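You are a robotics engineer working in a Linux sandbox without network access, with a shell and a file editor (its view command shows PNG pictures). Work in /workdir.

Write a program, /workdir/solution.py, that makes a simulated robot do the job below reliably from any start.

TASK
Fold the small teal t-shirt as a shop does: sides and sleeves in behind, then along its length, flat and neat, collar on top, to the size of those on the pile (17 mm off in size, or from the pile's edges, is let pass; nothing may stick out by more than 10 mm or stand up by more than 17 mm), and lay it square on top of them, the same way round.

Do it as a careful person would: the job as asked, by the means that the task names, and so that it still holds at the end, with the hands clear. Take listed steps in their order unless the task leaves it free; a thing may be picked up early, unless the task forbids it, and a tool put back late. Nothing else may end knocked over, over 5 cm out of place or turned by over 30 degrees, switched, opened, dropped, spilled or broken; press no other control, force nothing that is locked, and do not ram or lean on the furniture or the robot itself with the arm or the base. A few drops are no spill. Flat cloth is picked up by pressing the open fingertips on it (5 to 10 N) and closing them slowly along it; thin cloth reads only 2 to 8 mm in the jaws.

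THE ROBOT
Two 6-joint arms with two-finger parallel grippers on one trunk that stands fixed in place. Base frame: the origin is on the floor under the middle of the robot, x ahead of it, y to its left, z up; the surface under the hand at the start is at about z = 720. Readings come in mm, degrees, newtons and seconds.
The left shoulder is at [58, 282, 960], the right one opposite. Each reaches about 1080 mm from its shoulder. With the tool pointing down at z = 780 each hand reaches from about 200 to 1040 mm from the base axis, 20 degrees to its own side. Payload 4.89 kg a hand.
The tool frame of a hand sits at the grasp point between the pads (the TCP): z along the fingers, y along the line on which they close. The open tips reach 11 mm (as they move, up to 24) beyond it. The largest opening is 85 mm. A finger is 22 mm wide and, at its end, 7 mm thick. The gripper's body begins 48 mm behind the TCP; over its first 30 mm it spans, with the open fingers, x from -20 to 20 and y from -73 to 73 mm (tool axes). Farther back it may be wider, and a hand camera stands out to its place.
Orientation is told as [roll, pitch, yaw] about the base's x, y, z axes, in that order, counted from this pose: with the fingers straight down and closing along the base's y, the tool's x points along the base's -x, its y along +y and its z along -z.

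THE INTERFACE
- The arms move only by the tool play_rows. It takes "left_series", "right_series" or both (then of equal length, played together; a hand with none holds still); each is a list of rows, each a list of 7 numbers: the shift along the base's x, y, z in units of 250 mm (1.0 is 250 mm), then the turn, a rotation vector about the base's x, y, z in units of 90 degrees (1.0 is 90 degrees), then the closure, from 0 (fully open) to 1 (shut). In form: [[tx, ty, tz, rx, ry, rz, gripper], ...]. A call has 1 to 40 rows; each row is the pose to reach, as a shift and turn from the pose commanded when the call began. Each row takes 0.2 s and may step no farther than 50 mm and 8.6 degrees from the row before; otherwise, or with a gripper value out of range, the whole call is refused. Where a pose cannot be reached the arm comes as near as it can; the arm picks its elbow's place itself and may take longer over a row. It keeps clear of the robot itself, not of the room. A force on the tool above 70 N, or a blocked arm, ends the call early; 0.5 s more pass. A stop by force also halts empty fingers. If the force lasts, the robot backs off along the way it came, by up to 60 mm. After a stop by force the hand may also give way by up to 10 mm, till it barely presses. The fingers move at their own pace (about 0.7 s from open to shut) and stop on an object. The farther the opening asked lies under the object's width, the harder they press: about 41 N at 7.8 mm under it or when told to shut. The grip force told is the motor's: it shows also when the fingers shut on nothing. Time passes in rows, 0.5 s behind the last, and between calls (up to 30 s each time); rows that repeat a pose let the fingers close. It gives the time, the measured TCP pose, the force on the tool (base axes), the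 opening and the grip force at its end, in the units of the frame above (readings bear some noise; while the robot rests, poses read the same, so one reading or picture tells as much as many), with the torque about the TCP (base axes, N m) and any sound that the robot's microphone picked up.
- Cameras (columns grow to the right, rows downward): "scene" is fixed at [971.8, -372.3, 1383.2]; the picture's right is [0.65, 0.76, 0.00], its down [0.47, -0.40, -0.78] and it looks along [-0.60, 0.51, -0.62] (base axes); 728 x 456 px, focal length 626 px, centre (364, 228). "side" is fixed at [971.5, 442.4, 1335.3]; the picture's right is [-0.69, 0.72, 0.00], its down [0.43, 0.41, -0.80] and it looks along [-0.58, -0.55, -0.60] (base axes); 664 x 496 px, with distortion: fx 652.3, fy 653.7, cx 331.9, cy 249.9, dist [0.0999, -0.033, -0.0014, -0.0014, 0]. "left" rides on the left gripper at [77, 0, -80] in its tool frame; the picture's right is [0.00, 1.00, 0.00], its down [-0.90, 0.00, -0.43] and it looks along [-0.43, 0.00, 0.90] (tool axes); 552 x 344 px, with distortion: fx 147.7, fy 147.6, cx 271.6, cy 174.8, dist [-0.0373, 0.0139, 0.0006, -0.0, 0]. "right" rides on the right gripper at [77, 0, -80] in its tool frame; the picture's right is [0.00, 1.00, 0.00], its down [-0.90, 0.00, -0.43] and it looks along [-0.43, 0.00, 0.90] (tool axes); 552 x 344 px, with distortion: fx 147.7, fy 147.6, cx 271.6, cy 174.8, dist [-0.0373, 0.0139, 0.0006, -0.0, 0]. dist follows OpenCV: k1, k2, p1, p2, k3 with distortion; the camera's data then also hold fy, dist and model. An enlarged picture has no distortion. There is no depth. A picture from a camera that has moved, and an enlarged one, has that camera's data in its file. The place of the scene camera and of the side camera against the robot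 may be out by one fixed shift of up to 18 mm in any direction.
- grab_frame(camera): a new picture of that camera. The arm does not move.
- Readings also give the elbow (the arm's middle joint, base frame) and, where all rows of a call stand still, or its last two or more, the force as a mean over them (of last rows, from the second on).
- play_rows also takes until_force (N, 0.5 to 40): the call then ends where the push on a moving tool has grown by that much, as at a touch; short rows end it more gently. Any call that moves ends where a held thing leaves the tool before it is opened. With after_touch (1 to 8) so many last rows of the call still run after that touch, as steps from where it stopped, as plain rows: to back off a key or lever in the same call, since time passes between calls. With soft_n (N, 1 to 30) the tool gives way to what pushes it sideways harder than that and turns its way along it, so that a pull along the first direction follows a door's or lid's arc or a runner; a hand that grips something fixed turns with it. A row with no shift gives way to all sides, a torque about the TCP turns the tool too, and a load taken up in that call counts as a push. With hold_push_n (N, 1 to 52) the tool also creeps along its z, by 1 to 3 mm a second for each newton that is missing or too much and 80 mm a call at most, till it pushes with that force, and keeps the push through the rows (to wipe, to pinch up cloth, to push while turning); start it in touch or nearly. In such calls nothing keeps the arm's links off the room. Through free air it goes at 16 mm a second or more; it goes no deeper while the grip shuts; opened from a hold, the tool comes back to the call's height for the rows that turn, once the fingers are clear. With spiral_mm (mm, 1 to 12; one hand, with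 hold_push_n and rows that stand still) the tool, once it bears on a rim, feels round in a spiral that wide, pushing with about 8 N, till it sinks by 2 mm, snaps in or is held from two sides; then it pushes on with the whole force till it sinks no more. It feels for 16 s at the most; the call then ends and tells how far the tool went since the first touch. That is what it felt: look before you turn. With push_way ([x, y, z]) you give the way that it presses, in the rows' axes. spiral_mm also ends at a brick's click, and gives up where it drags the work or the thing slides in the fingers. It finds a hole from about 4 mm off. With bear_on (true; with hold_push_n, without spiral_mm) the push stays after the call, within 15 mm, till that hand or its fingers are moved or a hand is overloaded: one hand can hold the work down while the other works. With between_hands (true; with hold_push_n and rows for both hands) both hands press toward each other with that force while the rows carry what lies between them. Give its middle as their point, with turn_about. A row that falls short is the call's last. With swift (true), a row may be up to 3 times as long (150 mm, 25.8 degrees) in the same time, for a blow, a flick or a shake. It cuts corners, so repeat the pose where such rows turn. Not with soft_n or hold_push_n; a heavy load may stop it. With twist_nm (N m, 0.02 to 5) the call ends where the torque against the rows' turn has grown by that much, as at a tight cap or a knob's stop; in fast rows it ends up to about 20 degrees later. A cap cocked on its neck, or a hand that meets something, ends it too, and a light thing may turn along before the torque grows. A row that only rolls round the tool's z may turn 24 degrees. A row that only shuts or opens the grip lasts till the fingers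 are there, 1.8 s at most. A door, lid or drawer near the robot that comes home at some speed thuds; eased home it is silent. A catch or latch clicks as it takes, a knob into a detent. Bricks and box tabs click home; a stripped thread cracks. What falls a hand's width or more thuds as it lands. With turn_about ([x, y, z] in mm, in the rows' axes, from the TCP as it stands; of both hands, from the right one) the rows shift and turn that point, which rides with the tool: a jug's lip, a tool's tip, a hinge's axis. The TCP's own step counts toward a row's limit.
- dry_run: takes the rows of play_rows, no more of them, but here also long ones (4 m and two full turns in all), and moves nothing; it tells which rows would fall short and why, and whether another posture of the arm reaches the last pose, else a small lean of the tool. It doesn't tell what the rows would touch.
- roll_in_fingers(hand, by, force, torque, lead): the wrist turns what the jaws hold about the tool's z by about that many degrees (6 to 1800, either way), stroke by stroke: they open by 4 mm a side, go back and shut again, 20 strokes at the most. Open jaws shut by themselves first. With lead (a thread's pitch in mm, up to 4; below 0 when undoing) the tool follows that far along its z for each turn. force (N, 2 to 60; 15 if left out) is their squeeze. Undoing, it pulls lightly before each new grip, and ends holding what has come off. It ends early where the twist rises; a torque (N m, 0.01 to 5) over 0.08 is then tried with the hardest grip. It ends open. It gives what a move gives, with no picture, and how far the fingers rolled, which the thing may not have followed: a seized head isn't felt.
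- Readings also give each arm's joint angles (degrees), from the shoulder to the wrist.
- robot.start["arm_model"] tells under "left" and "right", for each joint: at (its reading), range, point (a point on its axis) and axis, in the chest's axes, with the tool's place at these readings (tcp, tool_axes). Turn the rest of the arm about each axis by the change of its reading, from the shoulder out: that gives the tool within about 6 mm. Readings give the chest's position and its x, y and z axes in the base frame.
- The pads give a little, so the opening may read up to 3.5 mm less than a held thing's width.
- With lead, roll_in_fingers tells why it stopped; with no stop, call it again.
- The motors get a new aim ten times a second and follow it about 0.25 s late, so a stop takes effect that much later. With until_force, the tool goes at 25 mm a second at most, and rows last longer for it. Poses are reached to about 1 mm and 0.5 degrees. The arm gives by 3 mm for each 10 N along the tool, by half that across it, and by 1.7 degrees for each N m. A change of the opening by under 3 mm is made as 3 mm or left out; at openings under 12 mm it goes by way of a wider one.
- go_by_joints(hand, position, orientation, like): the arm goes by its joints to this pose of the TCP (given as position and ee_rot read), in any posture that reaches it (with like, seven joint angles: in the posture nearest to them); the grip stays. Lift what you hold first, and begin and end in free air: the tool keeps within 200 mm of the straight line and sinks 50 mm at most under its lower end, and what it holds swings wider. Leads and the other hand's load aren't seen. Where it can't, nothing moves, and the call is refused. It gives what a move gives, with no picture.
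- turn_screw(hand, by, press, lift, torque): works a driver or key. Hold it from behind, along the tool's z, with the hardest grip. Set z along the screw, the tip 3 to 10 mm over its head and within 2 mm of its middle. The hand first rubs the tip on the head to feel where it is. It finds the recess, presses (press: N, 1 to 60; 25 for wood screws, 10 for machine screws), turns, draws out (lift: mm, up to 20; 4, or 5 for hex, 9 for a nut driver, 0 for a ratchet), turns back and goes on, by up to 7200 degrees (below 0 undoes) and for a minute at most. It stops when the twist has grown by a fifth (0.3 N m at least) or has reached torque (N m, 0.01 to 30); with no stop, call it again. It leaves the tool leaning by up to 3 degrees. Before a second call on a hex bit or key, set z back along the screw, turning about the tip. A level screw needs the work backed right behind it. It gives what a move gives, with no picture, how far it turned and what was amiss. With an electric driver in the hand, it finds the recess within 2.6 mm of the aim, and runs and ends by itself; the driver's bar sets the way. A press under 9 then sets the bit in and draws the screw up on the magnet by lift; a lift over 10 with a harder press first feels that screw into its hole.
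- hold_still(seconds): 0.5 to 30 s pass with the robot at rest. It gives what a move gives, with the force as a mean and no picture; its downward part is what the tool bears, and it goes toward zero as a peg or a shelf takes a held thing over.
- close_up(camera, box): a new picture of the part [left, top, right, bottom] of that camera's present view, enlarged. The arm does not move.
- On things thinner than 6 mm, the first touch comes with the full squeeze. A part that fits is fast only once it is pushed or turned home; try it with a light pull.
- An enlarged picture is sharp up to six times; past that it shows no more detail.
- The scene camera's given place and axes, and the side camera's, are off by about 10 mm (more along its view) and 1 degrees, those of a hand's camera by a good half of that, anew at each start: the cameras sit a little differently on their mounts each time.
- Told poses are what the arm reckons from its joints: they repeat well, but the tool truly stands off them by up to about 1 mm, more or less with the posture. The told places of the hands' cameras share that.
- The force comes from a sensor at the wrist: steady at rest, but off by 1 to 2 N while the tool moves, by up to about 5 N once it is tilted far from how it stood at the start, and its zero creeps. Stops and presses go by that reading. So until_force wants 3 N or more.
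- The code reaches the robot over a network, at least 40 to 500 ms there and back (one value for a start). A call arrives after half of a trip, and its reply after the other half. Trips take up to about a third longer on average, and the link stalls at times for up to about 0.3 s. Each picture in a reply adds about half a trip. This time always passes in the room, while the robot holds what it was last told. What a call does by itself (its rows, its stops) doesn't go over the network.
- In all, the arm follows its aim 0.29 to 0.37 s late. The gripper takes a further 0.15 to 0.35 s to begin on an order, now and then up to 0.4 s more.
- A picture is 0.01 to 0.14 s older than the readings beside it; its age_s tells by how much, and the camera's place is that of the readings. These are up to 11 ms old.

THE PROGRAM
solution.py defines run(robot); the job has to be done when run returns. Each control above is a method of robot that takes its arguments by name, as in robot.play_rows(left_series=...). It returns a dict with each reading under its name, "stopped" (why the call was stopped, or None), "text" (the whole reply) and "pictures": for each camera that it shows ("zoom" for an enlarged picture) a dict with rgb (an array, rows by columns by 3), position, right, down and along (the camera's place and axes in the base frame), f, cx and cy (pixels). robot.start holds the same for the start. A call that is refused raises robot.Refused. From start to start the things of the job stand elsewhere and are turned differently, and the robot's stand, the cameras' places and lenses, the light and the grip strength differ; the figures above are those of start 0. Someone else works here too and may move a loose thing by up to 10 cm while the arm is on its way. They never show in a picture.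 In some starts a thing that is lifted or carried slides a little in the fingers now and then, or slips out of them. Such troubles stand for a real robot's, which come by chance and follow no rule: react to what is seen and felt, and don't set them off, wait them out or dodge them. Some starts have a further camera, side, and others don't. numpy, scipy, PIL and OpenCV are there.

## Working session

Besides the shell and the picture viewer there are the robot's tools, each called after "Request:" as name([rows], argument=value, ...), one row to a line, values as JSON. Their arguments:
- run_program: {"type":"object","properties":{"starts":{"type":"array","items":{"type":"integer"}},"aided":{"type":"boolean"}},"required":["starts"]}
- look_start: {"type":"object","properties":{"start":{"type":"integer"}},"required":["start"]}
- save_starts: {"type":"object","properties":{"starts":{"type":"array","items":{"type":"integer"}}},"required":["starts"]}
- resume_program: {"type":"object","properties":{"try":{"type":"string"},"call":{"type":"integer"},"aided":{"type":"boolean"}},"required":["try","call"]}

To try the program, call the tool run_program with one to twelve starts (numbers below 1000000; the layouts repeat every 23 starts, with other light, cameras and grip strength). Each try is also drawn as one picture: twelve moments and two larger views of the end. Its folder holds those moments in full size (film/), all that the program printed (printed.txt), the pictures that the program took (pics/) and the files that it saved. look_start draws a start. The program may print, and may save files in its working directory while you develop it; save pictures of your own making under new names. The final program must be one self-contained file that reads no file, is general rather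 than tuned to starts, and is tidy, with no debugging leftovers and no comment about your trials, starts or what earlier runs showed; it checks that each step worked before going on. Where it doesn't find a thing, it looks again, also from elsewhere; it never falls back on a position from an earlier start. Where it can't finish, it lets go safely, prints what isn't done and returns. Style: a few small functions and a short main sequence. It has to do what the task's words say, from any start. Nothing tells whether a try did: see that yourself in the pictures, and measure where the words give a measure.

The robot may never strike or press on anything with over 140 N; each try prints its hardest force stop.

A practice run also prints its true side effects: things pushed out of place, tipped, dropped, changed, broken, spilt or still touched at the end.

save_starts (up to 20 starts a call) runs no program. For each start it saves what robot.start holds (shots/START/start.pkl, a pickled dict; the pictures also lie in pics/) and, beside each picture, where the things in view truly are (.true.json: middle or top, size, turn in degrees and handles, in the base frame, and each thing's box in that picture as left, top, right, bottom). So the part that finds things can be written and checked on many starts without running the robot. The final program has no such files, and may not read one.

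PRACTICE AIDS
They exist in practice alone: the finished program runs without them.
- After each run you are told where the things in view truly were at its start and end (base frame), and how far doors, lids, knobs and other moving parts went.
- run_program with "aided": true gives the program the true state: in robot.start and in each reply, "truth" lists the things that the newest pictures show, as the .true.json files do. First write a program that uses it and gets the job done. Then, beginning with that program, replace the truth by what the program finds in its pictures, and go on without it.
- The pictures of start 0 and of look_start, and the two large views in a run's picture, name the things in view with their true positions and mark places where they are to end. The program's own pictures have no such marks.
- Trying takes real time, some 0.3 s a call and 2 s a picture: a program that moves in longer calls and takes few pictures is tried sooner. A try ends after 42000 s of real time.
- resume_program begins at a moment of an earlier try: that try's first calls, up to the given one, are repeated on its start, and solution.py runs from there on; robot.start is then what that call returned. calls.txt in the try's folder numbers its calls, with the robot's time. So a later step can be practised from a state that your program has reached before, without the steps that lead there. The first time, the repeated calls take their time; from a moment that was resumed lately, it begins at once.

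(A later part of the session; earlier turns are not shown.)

View /workdir/dev/v.png

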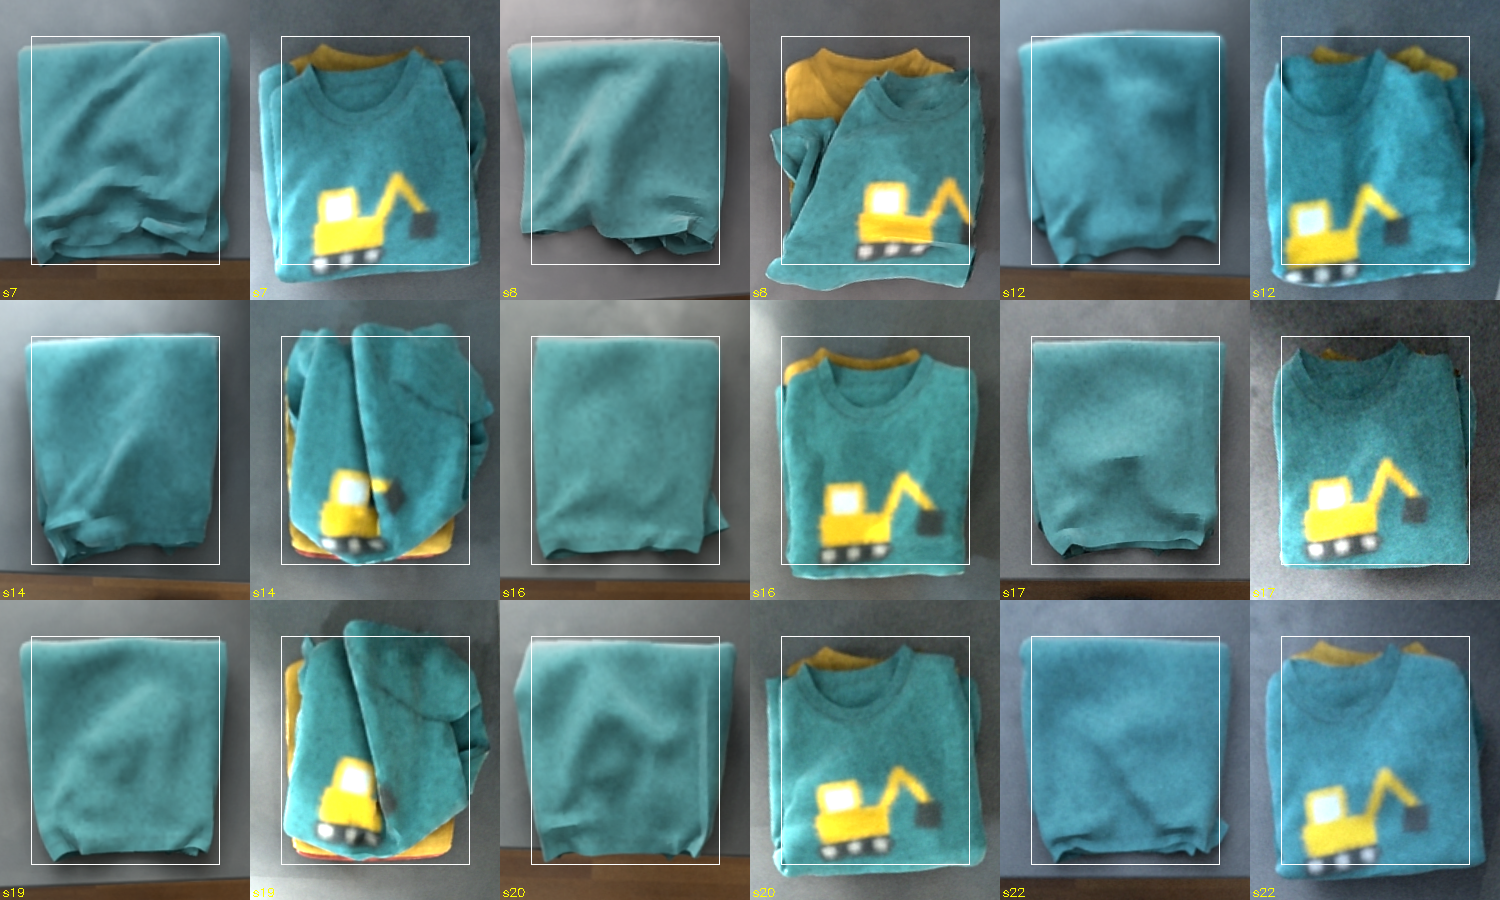

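```bash
cd /workdir/dev; ls; wc -l p_base.py p_act.py tail.py; cat p_base.py
```

```text
arm.py
cal.py
cal2.py
col.pkl
col.py
e1.py
e2.py
e3.py
e4.py
exp.py
fin.py
lay.py
lg.sh
lib0.py
lib1.py
lib2.py
lk.py
m_left0.png
m_left1.png
m_right0.png
m_right1.png
m_scene0.png
m_scene1.png
mk.py
mk.sh
mock.py
mock2.py
mont.py
ov.py
p_act.py
p_act_014.py
p_base.py
r2.py
r3.py
sh.py
t1.py
t2.py
t3.py
t4.py
t5.py
t6.py
tail.py
v.png
v2.png
variants.py
vis.py
x0.py
  440 p_base.py
  355 p_act.py
  157 tail.py
  952 total
"""Folds the teal t-shirt as a shop does and lays it on the pile.

All places are in a table frame: x runs from the table's front edge inward, y to the left
along that edge from the middle of the free lane, z up from the table top (mm, degrees).
A hand pose is [x, y, z of the shut fingertips, yaw, lean toward x, lean toward y, jaw gap].
"""
from collections import namedtuple
from itertools import combinations

import cv2
import numpy as np
from scipy.interpolate import interp1d
from scipy.optimize import least_squares
from scipy.spatial.transform import Rotation

HANDS = ('left', 'right')
SIDE = {'left': 1, 'right': -1}
OTHER = {'left': 'right', 'right': 'left'}
TABLE_Z = 720.0
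FINGER = 24.0                       # shut fingertips beyond the TCP
OPEN = 85.0
SPAN = 490.0                        # the shirt from sleeve to sleeve
WALL_GAP = 75.0                     # between the table's right end and the wall
AHEAD, LEFT = np.array([1.0, 0.0]), np.array([0.0, 1.0])

Box = namedtuple('Box', 'centre axis length width')
# A point of the cloth's edge, the way out of the cloth there, a yaw to stay near, and the fingers' lean.
Grip = namedtuple('Grip', 'edge outward yaw lean', defaults=[np.zeros(2)])
# How far inside the edge the inner finger lands, the jaw gap, the tilt that lowers the outer finger, and the push.
Bite = namedtuple('Bite', 'depth gap tilt force')
HEAP = Bite(22.5, 45, 0, 7)
LOOSE_SLEEVE = Bite(28, 40, 0, 7)
HEM = Bite(20, 32, 5, 7)
SIDE_EDGE = Bite(19, 32, 2, 7)
SLEEVE = Bite(21, 32, 3, 7)
CORNER = Bite(26, 38, 7, 9)
CREASE = Bite(28, 40, 9, 10)


class Failed(Exception):
    """A step did not work and cannot be made good."""


# ---------------------------------------------------------------- geometry

def unit(v):
    return np.asarray(v, float) / max(np.linalg.norm(v), 1e-9)


def perp(v):
    return np.array([-v[1], v[0]])


def heading(v):
    return np.degrees(np.arctan2(v[1], v[0]))


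def toward(angle):
    return np.array([np.cos(np.radians(angle)), np.sin(np.radians(angle))])


def extreme(points, way):
    return points[np.argmax(points @ way)]


def pose(xy, z, yaw=0.0, lean=(0, 0), gap=0.0):
    return np.array([xy[0], xy[1], z, yaw, lean[0], lean[1], gap], float)


def jaw_yaw(axis, near):
    """The yaw nearest to `near` at which the jaws close along `axis`."""
    return (heading(axis) - near) % 180 - 90 + near


def tool_pose(poses):
    """TCP positions and turns of hand poses."""
    turn = (Rotation.from_rotvec(poses[:, [5, 4, 4]] * [1, -1, 0], degrees=True)
            * Rotation.from_rotvec(poses[:, [3, 3, 3]] * [0, 0, 1], degrees=True))
    axes = turn.as_matrix()
    tcp = poses[:, :3] + FINGER * axes[:, :, 2]
    tcp[:, 2] += 9 * np.abs(axes[:, 2, 0])
    return tcp, turn


# ---------------------------------------------------------------- arms

class Arms:
    """Moves both hands and takes their pictures, in the table frame."""

    def __init__(self, robot):
        self.robot, self.reading = robot, robot.start
        self.mount = {hand: np.zeros(6) for hand in HANDS}
        self.at = {hand: pose((0, 0), 0, gap=OPEN) for hand in HANDS}
        self.origin, self.turn = np.array([0, 0, TABLE_Z]), Rotation.identity()
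        self.wall = np.array([-50, -2000])      # the corner at which the wall on the right begins
        self.shift_frame((0, 0), 0)

    def shift_frame(self, origin, angle):
        self.origin = self.origin + self.turn.apply([*origin, 0])
        self.turn = self.turn * Rotation.from_euler('z', angle, degrees=True)
        self.base = {hand: self.local([60, 420 * SIDE[hand], 960]) for hand in HANDS}
        for hand in HANDS:
            self.resync(hand)

    def local(self, point):
        return self.turn.inv().apply(np.asarray(point) - self.origin)

    def resync(self, hand):
        """Takes the hand's pose from the last reading."""
        turn = self.turn.inv() * Rotation.from_euler('xyz', self.reading[hand + '_ee_rot'], degrees=True)
        axes = turn.as_matrix()
        lean = -unit(axes[:2, 2]) * np.degrees(np.arccos(min(1, axes[2, 2])))
        yaw = (Rotation.from_rotvec([-lean[1], lean[0], 0], degrees=True) * turn).as_rotvec(degrees=True)[2]
        tip = self.local(self.reading[hand + '_position']) - FINGER * axes[:, 2]
        self.at[hand] = pose(tip, tip[2] - 9 * abs(axes[2, 0]), yaw, lean, self.at[hand][6])

    def joints(self, hand, poses):
        """The places of the elbow and the three wrist joints at these poses, and the arm's stretch."""
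        tcp, turn = tool_pose(np.atleast_2d(poses))
        back = turn.as_matrix()[:, :, 2]
        third = tcp + 242 * back - self.base[hand]
        plane = (np.arctan2(third[:, 1], third[:, 0])
                 + SIDE[hand] * np.arcsin(np.minimum(1, 134 / np.hypot(third[:, 0], third[:, 1]))))
        ahead, across = np.c_[np.cos(plane), np.sin(plane), 0 * plane], np.c_[-np.sin(plane), np.cos(plane), 0 * plane]
        link = np.cross(across, back)
        second = third - 100 * link / np.linalg.norm(link, axis=1, keepdims=True)
        first = second + 134 * SIDE[hand] * across
        stretch = np.linalg.norm(first, axis=1)
        rise = (np.arctan2(first[:, 2], (first * ahead).sum(1))
                + np.arccos(np.clip((stretch ** 2 + 425 ** 2 - 392 ** 2) / (850 * stretch), -1, 1)))
        elbow = 425 * (np.cos(rise)[:, None] * ahead + np.outer(np.sin(rise), [0, 0, 1]))
        return np.array([elbow, first, second, third]) + self.base[hand], stretch

    def spare_reach(self, hand, poses):
        return 817 - self.joints(hand, poses)[1]

    def room(self, hand, poses):
        """How far the arm is from its own shoulder, the chest and the wall."""
        joints, stretch = self.joints(hand, poses)
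        wrist = (joints[1:] - self.local([0, 0, 0])) @ self.turn.as_matrix().T
        arm = np.vstack([np.linspace(joints[0], joints[1], 9), joints[2:]])
        return np.min([stretch - 150, np.linalg.norm((joints[3] - self.base[hand])[:, :2], axis=1) - 170,
                       np.maximum(wrist[..., 0] - 210, np.abs(wrist[..., 1]) - 360).min(0),
                       np.maximum(arm[..., 1] - self.wall[1], self.wall[0] - arm[..., 0]).min(0) - 82], 0)

    def roomy(self, paths):
        """The paths, with the tools' lean changed, for all alike, as little as gives the arms room."""
        changes = np.zeros((33 * 33, 7))
        changes[:, 4:6] = np.mgrid[-48:49:3, -48:49:3].reshape(2, -1).T
        best = [changes[0] * 0]
        for index in range(40, 201, 40):
            if all(self.room(hand, path[index])[0] > 0 for hand, path in paths.items()):
                best.append(best[0])
                continue
            cost = (changes ** 2 + (changes - best[-1]) ** 2 / 2).sum(1)
            for hand, path in paths.items():
                options = path[index] + changes
                cost += 20 * np.minimum(0, self.room(hand, options)) ** 2 + 1e4 * (np.linalg.norm(options[:, 4:6], axis=1) > 46)
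            best.append(changes[np.argmin(cost)])
        change = interp1d(range(0, 201, 40), best, axis=0)(range(201))
        return {hand: self.leaned(hand, path + change) for hand, path in paths.items()}

    def leaned(self, hand, poses, along=None, margin=10):
        """The poses, leaning away from the arm (only along `along`, if given) as far as reach demands."""
        poses = np.array(poses, float, ndmin=2)
        out = poses[:, :2] - self.base[hand][:2]
        if along is not None:
            out = np.outer(out @ along, along)
        out /= np.linalg.norm(out, axis=1, keepdims=True) + 1e-9
        for _ in range(150):
            short = (self.spare_reach(hand, poses) < margin) & ((poses[:, 4:6] * out).sum(1) < 55)
            if not short.any():
                break
            poses[short, 4:6] += 0.5 * out[short]
        return poses

    def reaches(self, hand, target, lean=35):
        return np.linalg.norm(self.leaned(hand, target)[0, 4:6]) <= lean

    def plan(self, ways, step):
        """Rows through each hand's waypoints, within the limits of a step."""
        rows = {hand: [self.at[hand]] for hand in ways}
        for leg, limit in enumerate(np.broadcast_to(step, len(next(iter(ways.values()))))):
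            fine = self.roomy({hand: np.linspace(rows[hand][-1], way[leg], 201) for hand, way in ways.items()})
            cost = np.full(200, 1e-9)
            for poses in fine.values():
                tcp, turn = tool_pose(poses)
                cost = np.max([cost, np.linalg.norm(np.diff(tcp, axis=0), axis=1) / limit,
                               np.degrees((turn[1:] * turn[:-1].inv()).magnitude()) / 7.6], axis=0)
            total = np.r_[0, np.cumsum(cost)]
            marks = np.linspace(0, total[-1], int(np.ceil(total[-1])) + 1)[1:]
            for hand, poses in fine.items():
                rows[hand] += list(np.stack([np.interp(marks, total, column) for column in poses.T], 1))
        return {hand: np.array(poses[1:]) for hand, poses in rows.items()}

    def series(self, rows):
        arguments = {}
        for hand, poses in rows.items():
            tcp, turn = tool_pose(np.vstack([self.at[hand], poses]))
            arguments[hand + '_series'] = np.c_[self.turn.apply(tcp[1:] - tcp[0]) / 250,
                                                self.turn.apply((turn[1:] * turn[0].inv()).as_rotvec(degrees=True)) / 90,
                                                np.clip(1 - poses[:, 6] / OPEN, 0, 1)].tolist()
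        return arguments

    def can_move(self, ways):
        rows = {hand: poses[:40] for hand, poses in self.plan(ways, 48).items()}
        return 'short' not in self.robot.dry_run(**self.series(rows))['text']

    def move(self, ways, step=48, **options):
        """Moves through the waypoints; False where the move was stopped or fell short."""
        rows = self.plan(ways, step)
        for first in range(0, len(next(iter(rows.values()))), 40):
            part = {hand: poses[first:first + 40] for hand, poses in rows.items()}
            self.reading = self.robot.play_rows(**self.series(part), **options)
            self.at.update({hand: poses[-1] for hand, poses in part.items()})
            if self.reading['stopped'] or 'short' in self.reading['text']:
                for hand in part:
                    self.resync(hand)
                return False
        return True

    def shifted(self, hand, xy=(0, 0), up=0, gap=None):
        target = self.at[hand] + pose(xy, up)
        target[6] = target[6] if gap is None else gap
        return target

    def raised(self, hand, z):
        return self.shifted(hand, up=max(0, z - self.at[hand][2]))

    def holds(self, hand):
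        return self.reading[hand + '_grip_width'] > 0.4

    def push(self, hand):
        return self.reading[hand + '_force'][2]

    def picture(self, hand):
        """An enlarged picture of the part of a hand camera's view that the fingers leave free."""
        lens = self.robot.start['pictures'][hand]
        box = np.array([-1.03, -1.1, 1.03, 0.19]) * lens['f'] + [lens['cx'], lens['cy']] * 2
        reply = self.robot.close_up(camera=hand, box=[int(max(0, side)) for side in box])
        return dict(reply['pictures']['zoom'], hand=hand)

    def wide_picture(self, hand):
        return dict(self.robot.grab_frame(camera=hand)['pictures'][hand], hand=hand)

    def camera(self, picture, mount=None):
        """Place and axes (as columns) of a picture's camera, corrected for how it sits on its mount."""
        mount = self.mount[picture['hand']] if mount is None else mount
        axes = self.turn.inv().as_matrix() @ np.c_[picture['right'], picture['down'], picture['along']]
        return (self.local(picture['position']) + axes @ mount[:3],
                axes @ Rotation.from_rotvec(mount[3:], degrees=True).as_matrix())


# ---------------------------------------------------------------- seeing

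def top_view(arms, picture, z, centre=(250, 0), half=(480, 640), res=2.0):
    """The picture laid onto the plane at height z: colours (black where unseen) and each pixel's place."""
    grid = np.dstack(np.meshgrid(*[np.arange(c - h, c + h, res) for c, h in zip(centre, half)], indexing='ij'))
    place, axes = arms.camera(picture)
    ray = (np.dstack([grid, np.full(grid.shape[:2], z)]) - place) @ axes
    flat = np.clip(ray[..., :2] / np.maximum(ray[..., 2:], 1), -2.3, 2.3)
    k1, k2 = picture.get('dist', (0, 0))[:2]
    r2 = (flat ** 2).sum(2, keepdims=True)
    pixel = flat * (1 + k1 * r2 + k2 * r2 ** 2) * picture['f'] + [picture['cx'] - 0.5, picture['cy'] - 0.5]
    rgb = cv2.remap(np.maximum(picture['rgb'], 1), pixel.astype(np.float32), None, cv2.INTER_LINEAR)
    return rgb.astype(np.float32), grid


def seen(rgb, margin=3):
    return cv2.erode((rgb.min(2) >= 1).astype(np.uint8), np.ones((2 * margin + 1,) * 2)) > 0


def channels(rgb):
    return cv2.GaussianBlur(rgb, (0, 0), 0.8).transpose(2, 0, 1)


def is_teal(rgb):
    red, green, blue = channels(rgb)
    return (red < 0.76 * green - 2) & (blue > 0.75 * green) & (blue < 1.38 * green)


def blobs(mask):
    """The filled patches of a mask, largest first."""
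    mask = cv2.morphologyEx(mask.astype(np.uint8), cv2.MORPH_OPEN, np.ones((3, 3)))
    contours = cv2.findContours(mask, cv2.RETR_EXTERNAL, cv2.CHAIN_APPROX_SIMPLE)[0]
    return [cv2.drawContours(np.zeros_like(mask), [contour], 0, 1, -1) > 0
            for contour in sorted(contours, key=cv2.contourArea, reverse=True)[:6]]


def shirt_points(arms, picture, z=6, **window):
    """The places, 2 mm apart, that the shirt covers; None where it is not in view."""
    rgb, grid = top_view(arms, picture, z, **window)
    patches = blobs(is_teal(rgb))
    return grid[patches[0]] if patches and patches[0].sum() > 400 else None


def profile(points, centre, axis, stations):
    """The right and left bound of the points at these stations along an axis."""
    along, across = (points - centre) @ axis, (points - centre) @ perp(axis)
    slices = [across[np.abs(along - station) <= max(3, np.abs(along - station).min())] for station in stations]
    return np.array([(part.min() - 1, part.max() + 1) for part in slices])


def fit_box(points, axis, band=(0.15, 0.75)):
    """The box whose sides follow those of the points within a band of their length."""
    centre = points.mean(0)
    for _ in range(3):
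        along = (points - centre) @ axis
        ends = np.partition(along, (6, -7))[[6, -7]]
        stations = ends[0] + np.linspace(*band, 21) * (ends[1] - ends[0])
        bounds = profile(points, centre, axis, stations)
        middle = bounds.mean(1)
        slope = np.median([(middle[j] - middle[i]) / (stations[j] - stations[i])
                           for i, j in combinations(range(21), 2)])
        offset = np.median(middle - slope * (stations - ends.mean()))
        centre, axis = centre + axis * ends.mean() + perp(axis) * offset, unit(axis + slope * perp(axis))
    return Box(centre, axis, ends[1] - ends[0] + 3, np.median(np.diff(bounds)))


def features(arms, picture):
    """Rays (in the camera's axes), descriptors and directions of a picture's distinct spots."""
    rgb, grid = top_view(arms, picture, 15, (130, 0), (520, 640), 1.6)
    grey = np.clip(np.log(rgb.mean(2) + 12) * 90 - 240, 0, 255).astype(np.uint8)
    spots, descriptors = cv2.SIFT_create(1000, contrastThreshold=0.01).detectAndCompute(grey, seen(rgb, 7).astype(np.uint8))
    places = grid[0, 0] + (np.array([spot.pt[::-1] for spot in spots]).reshape(-1, 2) - 0.25) * 1.6
    place, axes = arms.camera(picture)
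    rays = (np.c_[places, np.full(len(places), 15)] - place) @ axes
    return rays / np.linalg.norm(rays, axis=1, keepdims=True), descriptors, np.radians([spot.angle for spot in spots])


def ray_misses(camera_a, camera_b, rays_a, rays_b):
    """By how many pixels pairs of rays fail to meet."""
    a, b, baseline = rays_a @ camera_a[1].T, rays_b @ camera_b[1].T, camera_b[0] - camera_a[0]
    return 250 * np.cross(a, b) @ baseline / np.sqrt((np.cross(baseline, a) ** 2 + np.cross(baseline, b) ** 2).sum(1))


def calibrate(arms, pictures):
    """Finds how the hand cameras sit on their mounts, so that rays to the same spot meet."""
    found = [(index, features(arms, picture)) for index, picture in enumerate(pictures)]
    pairs = []
    for (i, a), (j, b) in combinations([entry for entry in found if len(entry[1][0]) > 10], 2):
        match = np.array([(best.queryIdx, best.trainIdx) for best, second in cv2.BFMatcher().knnMatch(a[1], b[1], k=2)
                          if best.distance < 0.8 * second.distance], int).reshape(-1, 2).T
        rays = a[0][match[0]], b[0][match[1]]
        good = ((np.abs(ray_misses(arms.camera(pictures[i]), arms.camera(pictures[j]), *rays)) < 9)
                & (np.cos(a[2][match[0]] - b[2][match[1]]) > 0.95))
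        pairs.append((i, j, rays[0][good], rays[1][good]))

    def residuals(mounts, scale):
        cameras = [arms.camera(p, mounts.reshape(2, 6)[HANDS.index(p['hand'])]) for p in pictures]
        miss = np.concatenate([[]] + [ray_misses(cameras[i], cameras[j], a, b) for i, j, a, b in pairs])
        return np.r_[scale * np.sign(miss) * np.sqrt(np.log1p((miss / scale) ** 2)),
                     mounts / np.tile([13, 13, 25, 1.3, 1.3, 1.3], 2)]

    mounts = np.zeros(12)
    for scale in (2, 0.4):
        mounts = least_squares(residuals, mounts, args=(scale,)).x
    arms.mount = dict(zip(HANDS, mounts.reshape(2, 6)))


def find_edge(arms, pictures, heap):
    """The table's front edge, as the straight border of the floor: its point before the heap and its normal's angle."""
    border = []
    for picture in pictures:
        rgb, grid = top_view(arms, picture, 0, heap, (600, 600), 3)
        red, green, blue = channels(rgb)
        floor = ((red > 1.15 * green) & (red > 1.45 * blue)).astype(np.uint8)
        floor = cv2.morphologyEx(floor, cv2.MORPH_OPEN, np.ones((3, 3))) > 0
        border.append(grid[floor & ~np.roll(floor, -1, 0) & seen(rgb)] + [1.5, 0] - heap)
    border = np.vstack(border)
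    votes = {angle: np.convolve(np.histogram(border @ toward(angle), np.arange(-500, -100, 2))[0], [1, 2, 2, 2, 1], 'same')
             for angle in np.arange(-70, 70, 0.5)}
    angle = max(votes, key=lambda key: votes[key].max())
    if votes[angle].max() < 120:
        return None
    return heap + toward(angle) * (2 * votes[angle].argmax() - 499), angle


def pile_points(arms, picture, z):
    """The places and colours of the pile's top shirt: the nearest coloured patch of a shirt's size."""
    rgb, grid = top_view(arms, picture, z)
    colour = cv2.GaussianBlur(rgb, (0, 0), 0.8)
    tint = colour / (colour.sum(2, keepdims=True) + 3)
    vivid = (np.ptp(colour, axis=2) > 0.45 * colour.max(2) + 3) & ~is_teal(rgb) & (grid[..., 0] > 15)
    patches = [patch for patch in blobs(vivid) if 6000 < patch.sum() < 22000]
    if not patches:
        return None
    patch = min(patches, key=lambda patch: abs(grid[patch][:, 1].mean()))
    top = blobs(patch & (np.linalg.norm(tint - np.median(tint[patch], 0), axis=2) < 0.085))[0]
    if not seen(rgb)[top].all():
        return None
    return grid[top], top, rgb


def pile_box(points, top, rgb):
    """The pile's box, its axis toward the end that shows the collar's seams."""
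    corners = cv2.boxPoints(cv2.minAreaRect(points.astype(np.float32)))
    axis = unit(max(corners[1] - corners[0], corners[2] - corners[1], key=np.linalg.norm))
    shade = np.log(cv2.GaussianBlur(rgb.sum(2), (0, 0), 1) + 9)
    seams = np.abs(shade - cv2.GaussianBlur(shade, (0, 0), 3))[top]
    inner = (cv2.erode(top.astype(np.uint8), np.ones((13, 13))) > 0)[top]
    along, across = (points - points.mean(0)) @ axis, (points - points.mean(0)) @ perp(axis)
    score = [seams[inner & (way * along > 30) & (np.abs(across) < 55)].mean() for way in (1, -1)]
    box = fit_box(points, axis if score[0] > score[1] else -axis)
    return box._replace(length=box.length + 5, width=box.width + 8)     # the rounded rim lies in shade


def find_pile(arms, pictures):
    """The pile's box and the height of its top, from where the rays to its middle meet."""
    views = [(picture, pile_points(arms, picture, 50)) for picture in pictures]
    views = [(picture, arms.camera(picture)[0], np.r_[found[0].mean(0), 50]) for picture, found in views if found]
    if len(views) < 2:
        return None
    across = [np.eye(3) - np.outer(unit(spot - place), unit(spot - place)) for _, place, spot in views]
    middle = np.linalg.solve(sum(across), sum(a @ view[1] for a, view in zip(across, views)))
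    above = max(views, key=lambda view: unit(view[1] - middle)[2])[0]
    found = pile_points(arms, above, middle[2])
    return found and (pile_box(*found), middle[2] + 14)


def left_bound(arms, pictures, beyond):
    """Where, left of `beyond`, other things begin on the table; they show as sharp edges in several pictures."""
    cluttered = 0
    for picture in pictures:
        rgb, grid = top_view(arms, picture, 10, (250, 0), (225, 600))
        shade = np.log(cv2.GaussianBlur(rgb.sum(2), (0, 0), 1) + 30)
        sharp = (np.hypot(*np.gradient(shade)) > 0.09) & seen(rgb, 5)
        cluttered = cluttered + cv2.dilate(sharp.astype(np.uint8), np.ones((5, 5)))
    taken = grid[0, :, 1][(cluttered >= 2).sum(0) > 20]
    return taken[taken > beyond].min(initial=600) + 6


def table_end(arms, pictures, beyond):
    """Where, right of `beyond`, the table ends: the strongest straight step in shade that the pictures share."""
    steps = 0
    for picture in pictures:
        rgb, grid = top_view(arms, picture, 0, (250, beyond - 200), (230, 200))
        step = np.diff(np.log(cv2.GaussianBlur(rgb, (0, 0), 1.5) + 20), axis=1) * seen(rgb, 7)[:, 1:, None]
        steps = steps + np.abs(np.clip(step, -0.03, 0.03).mean(0)).sum(1)
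    return grid[0, np.argmax(steps), 1]
```

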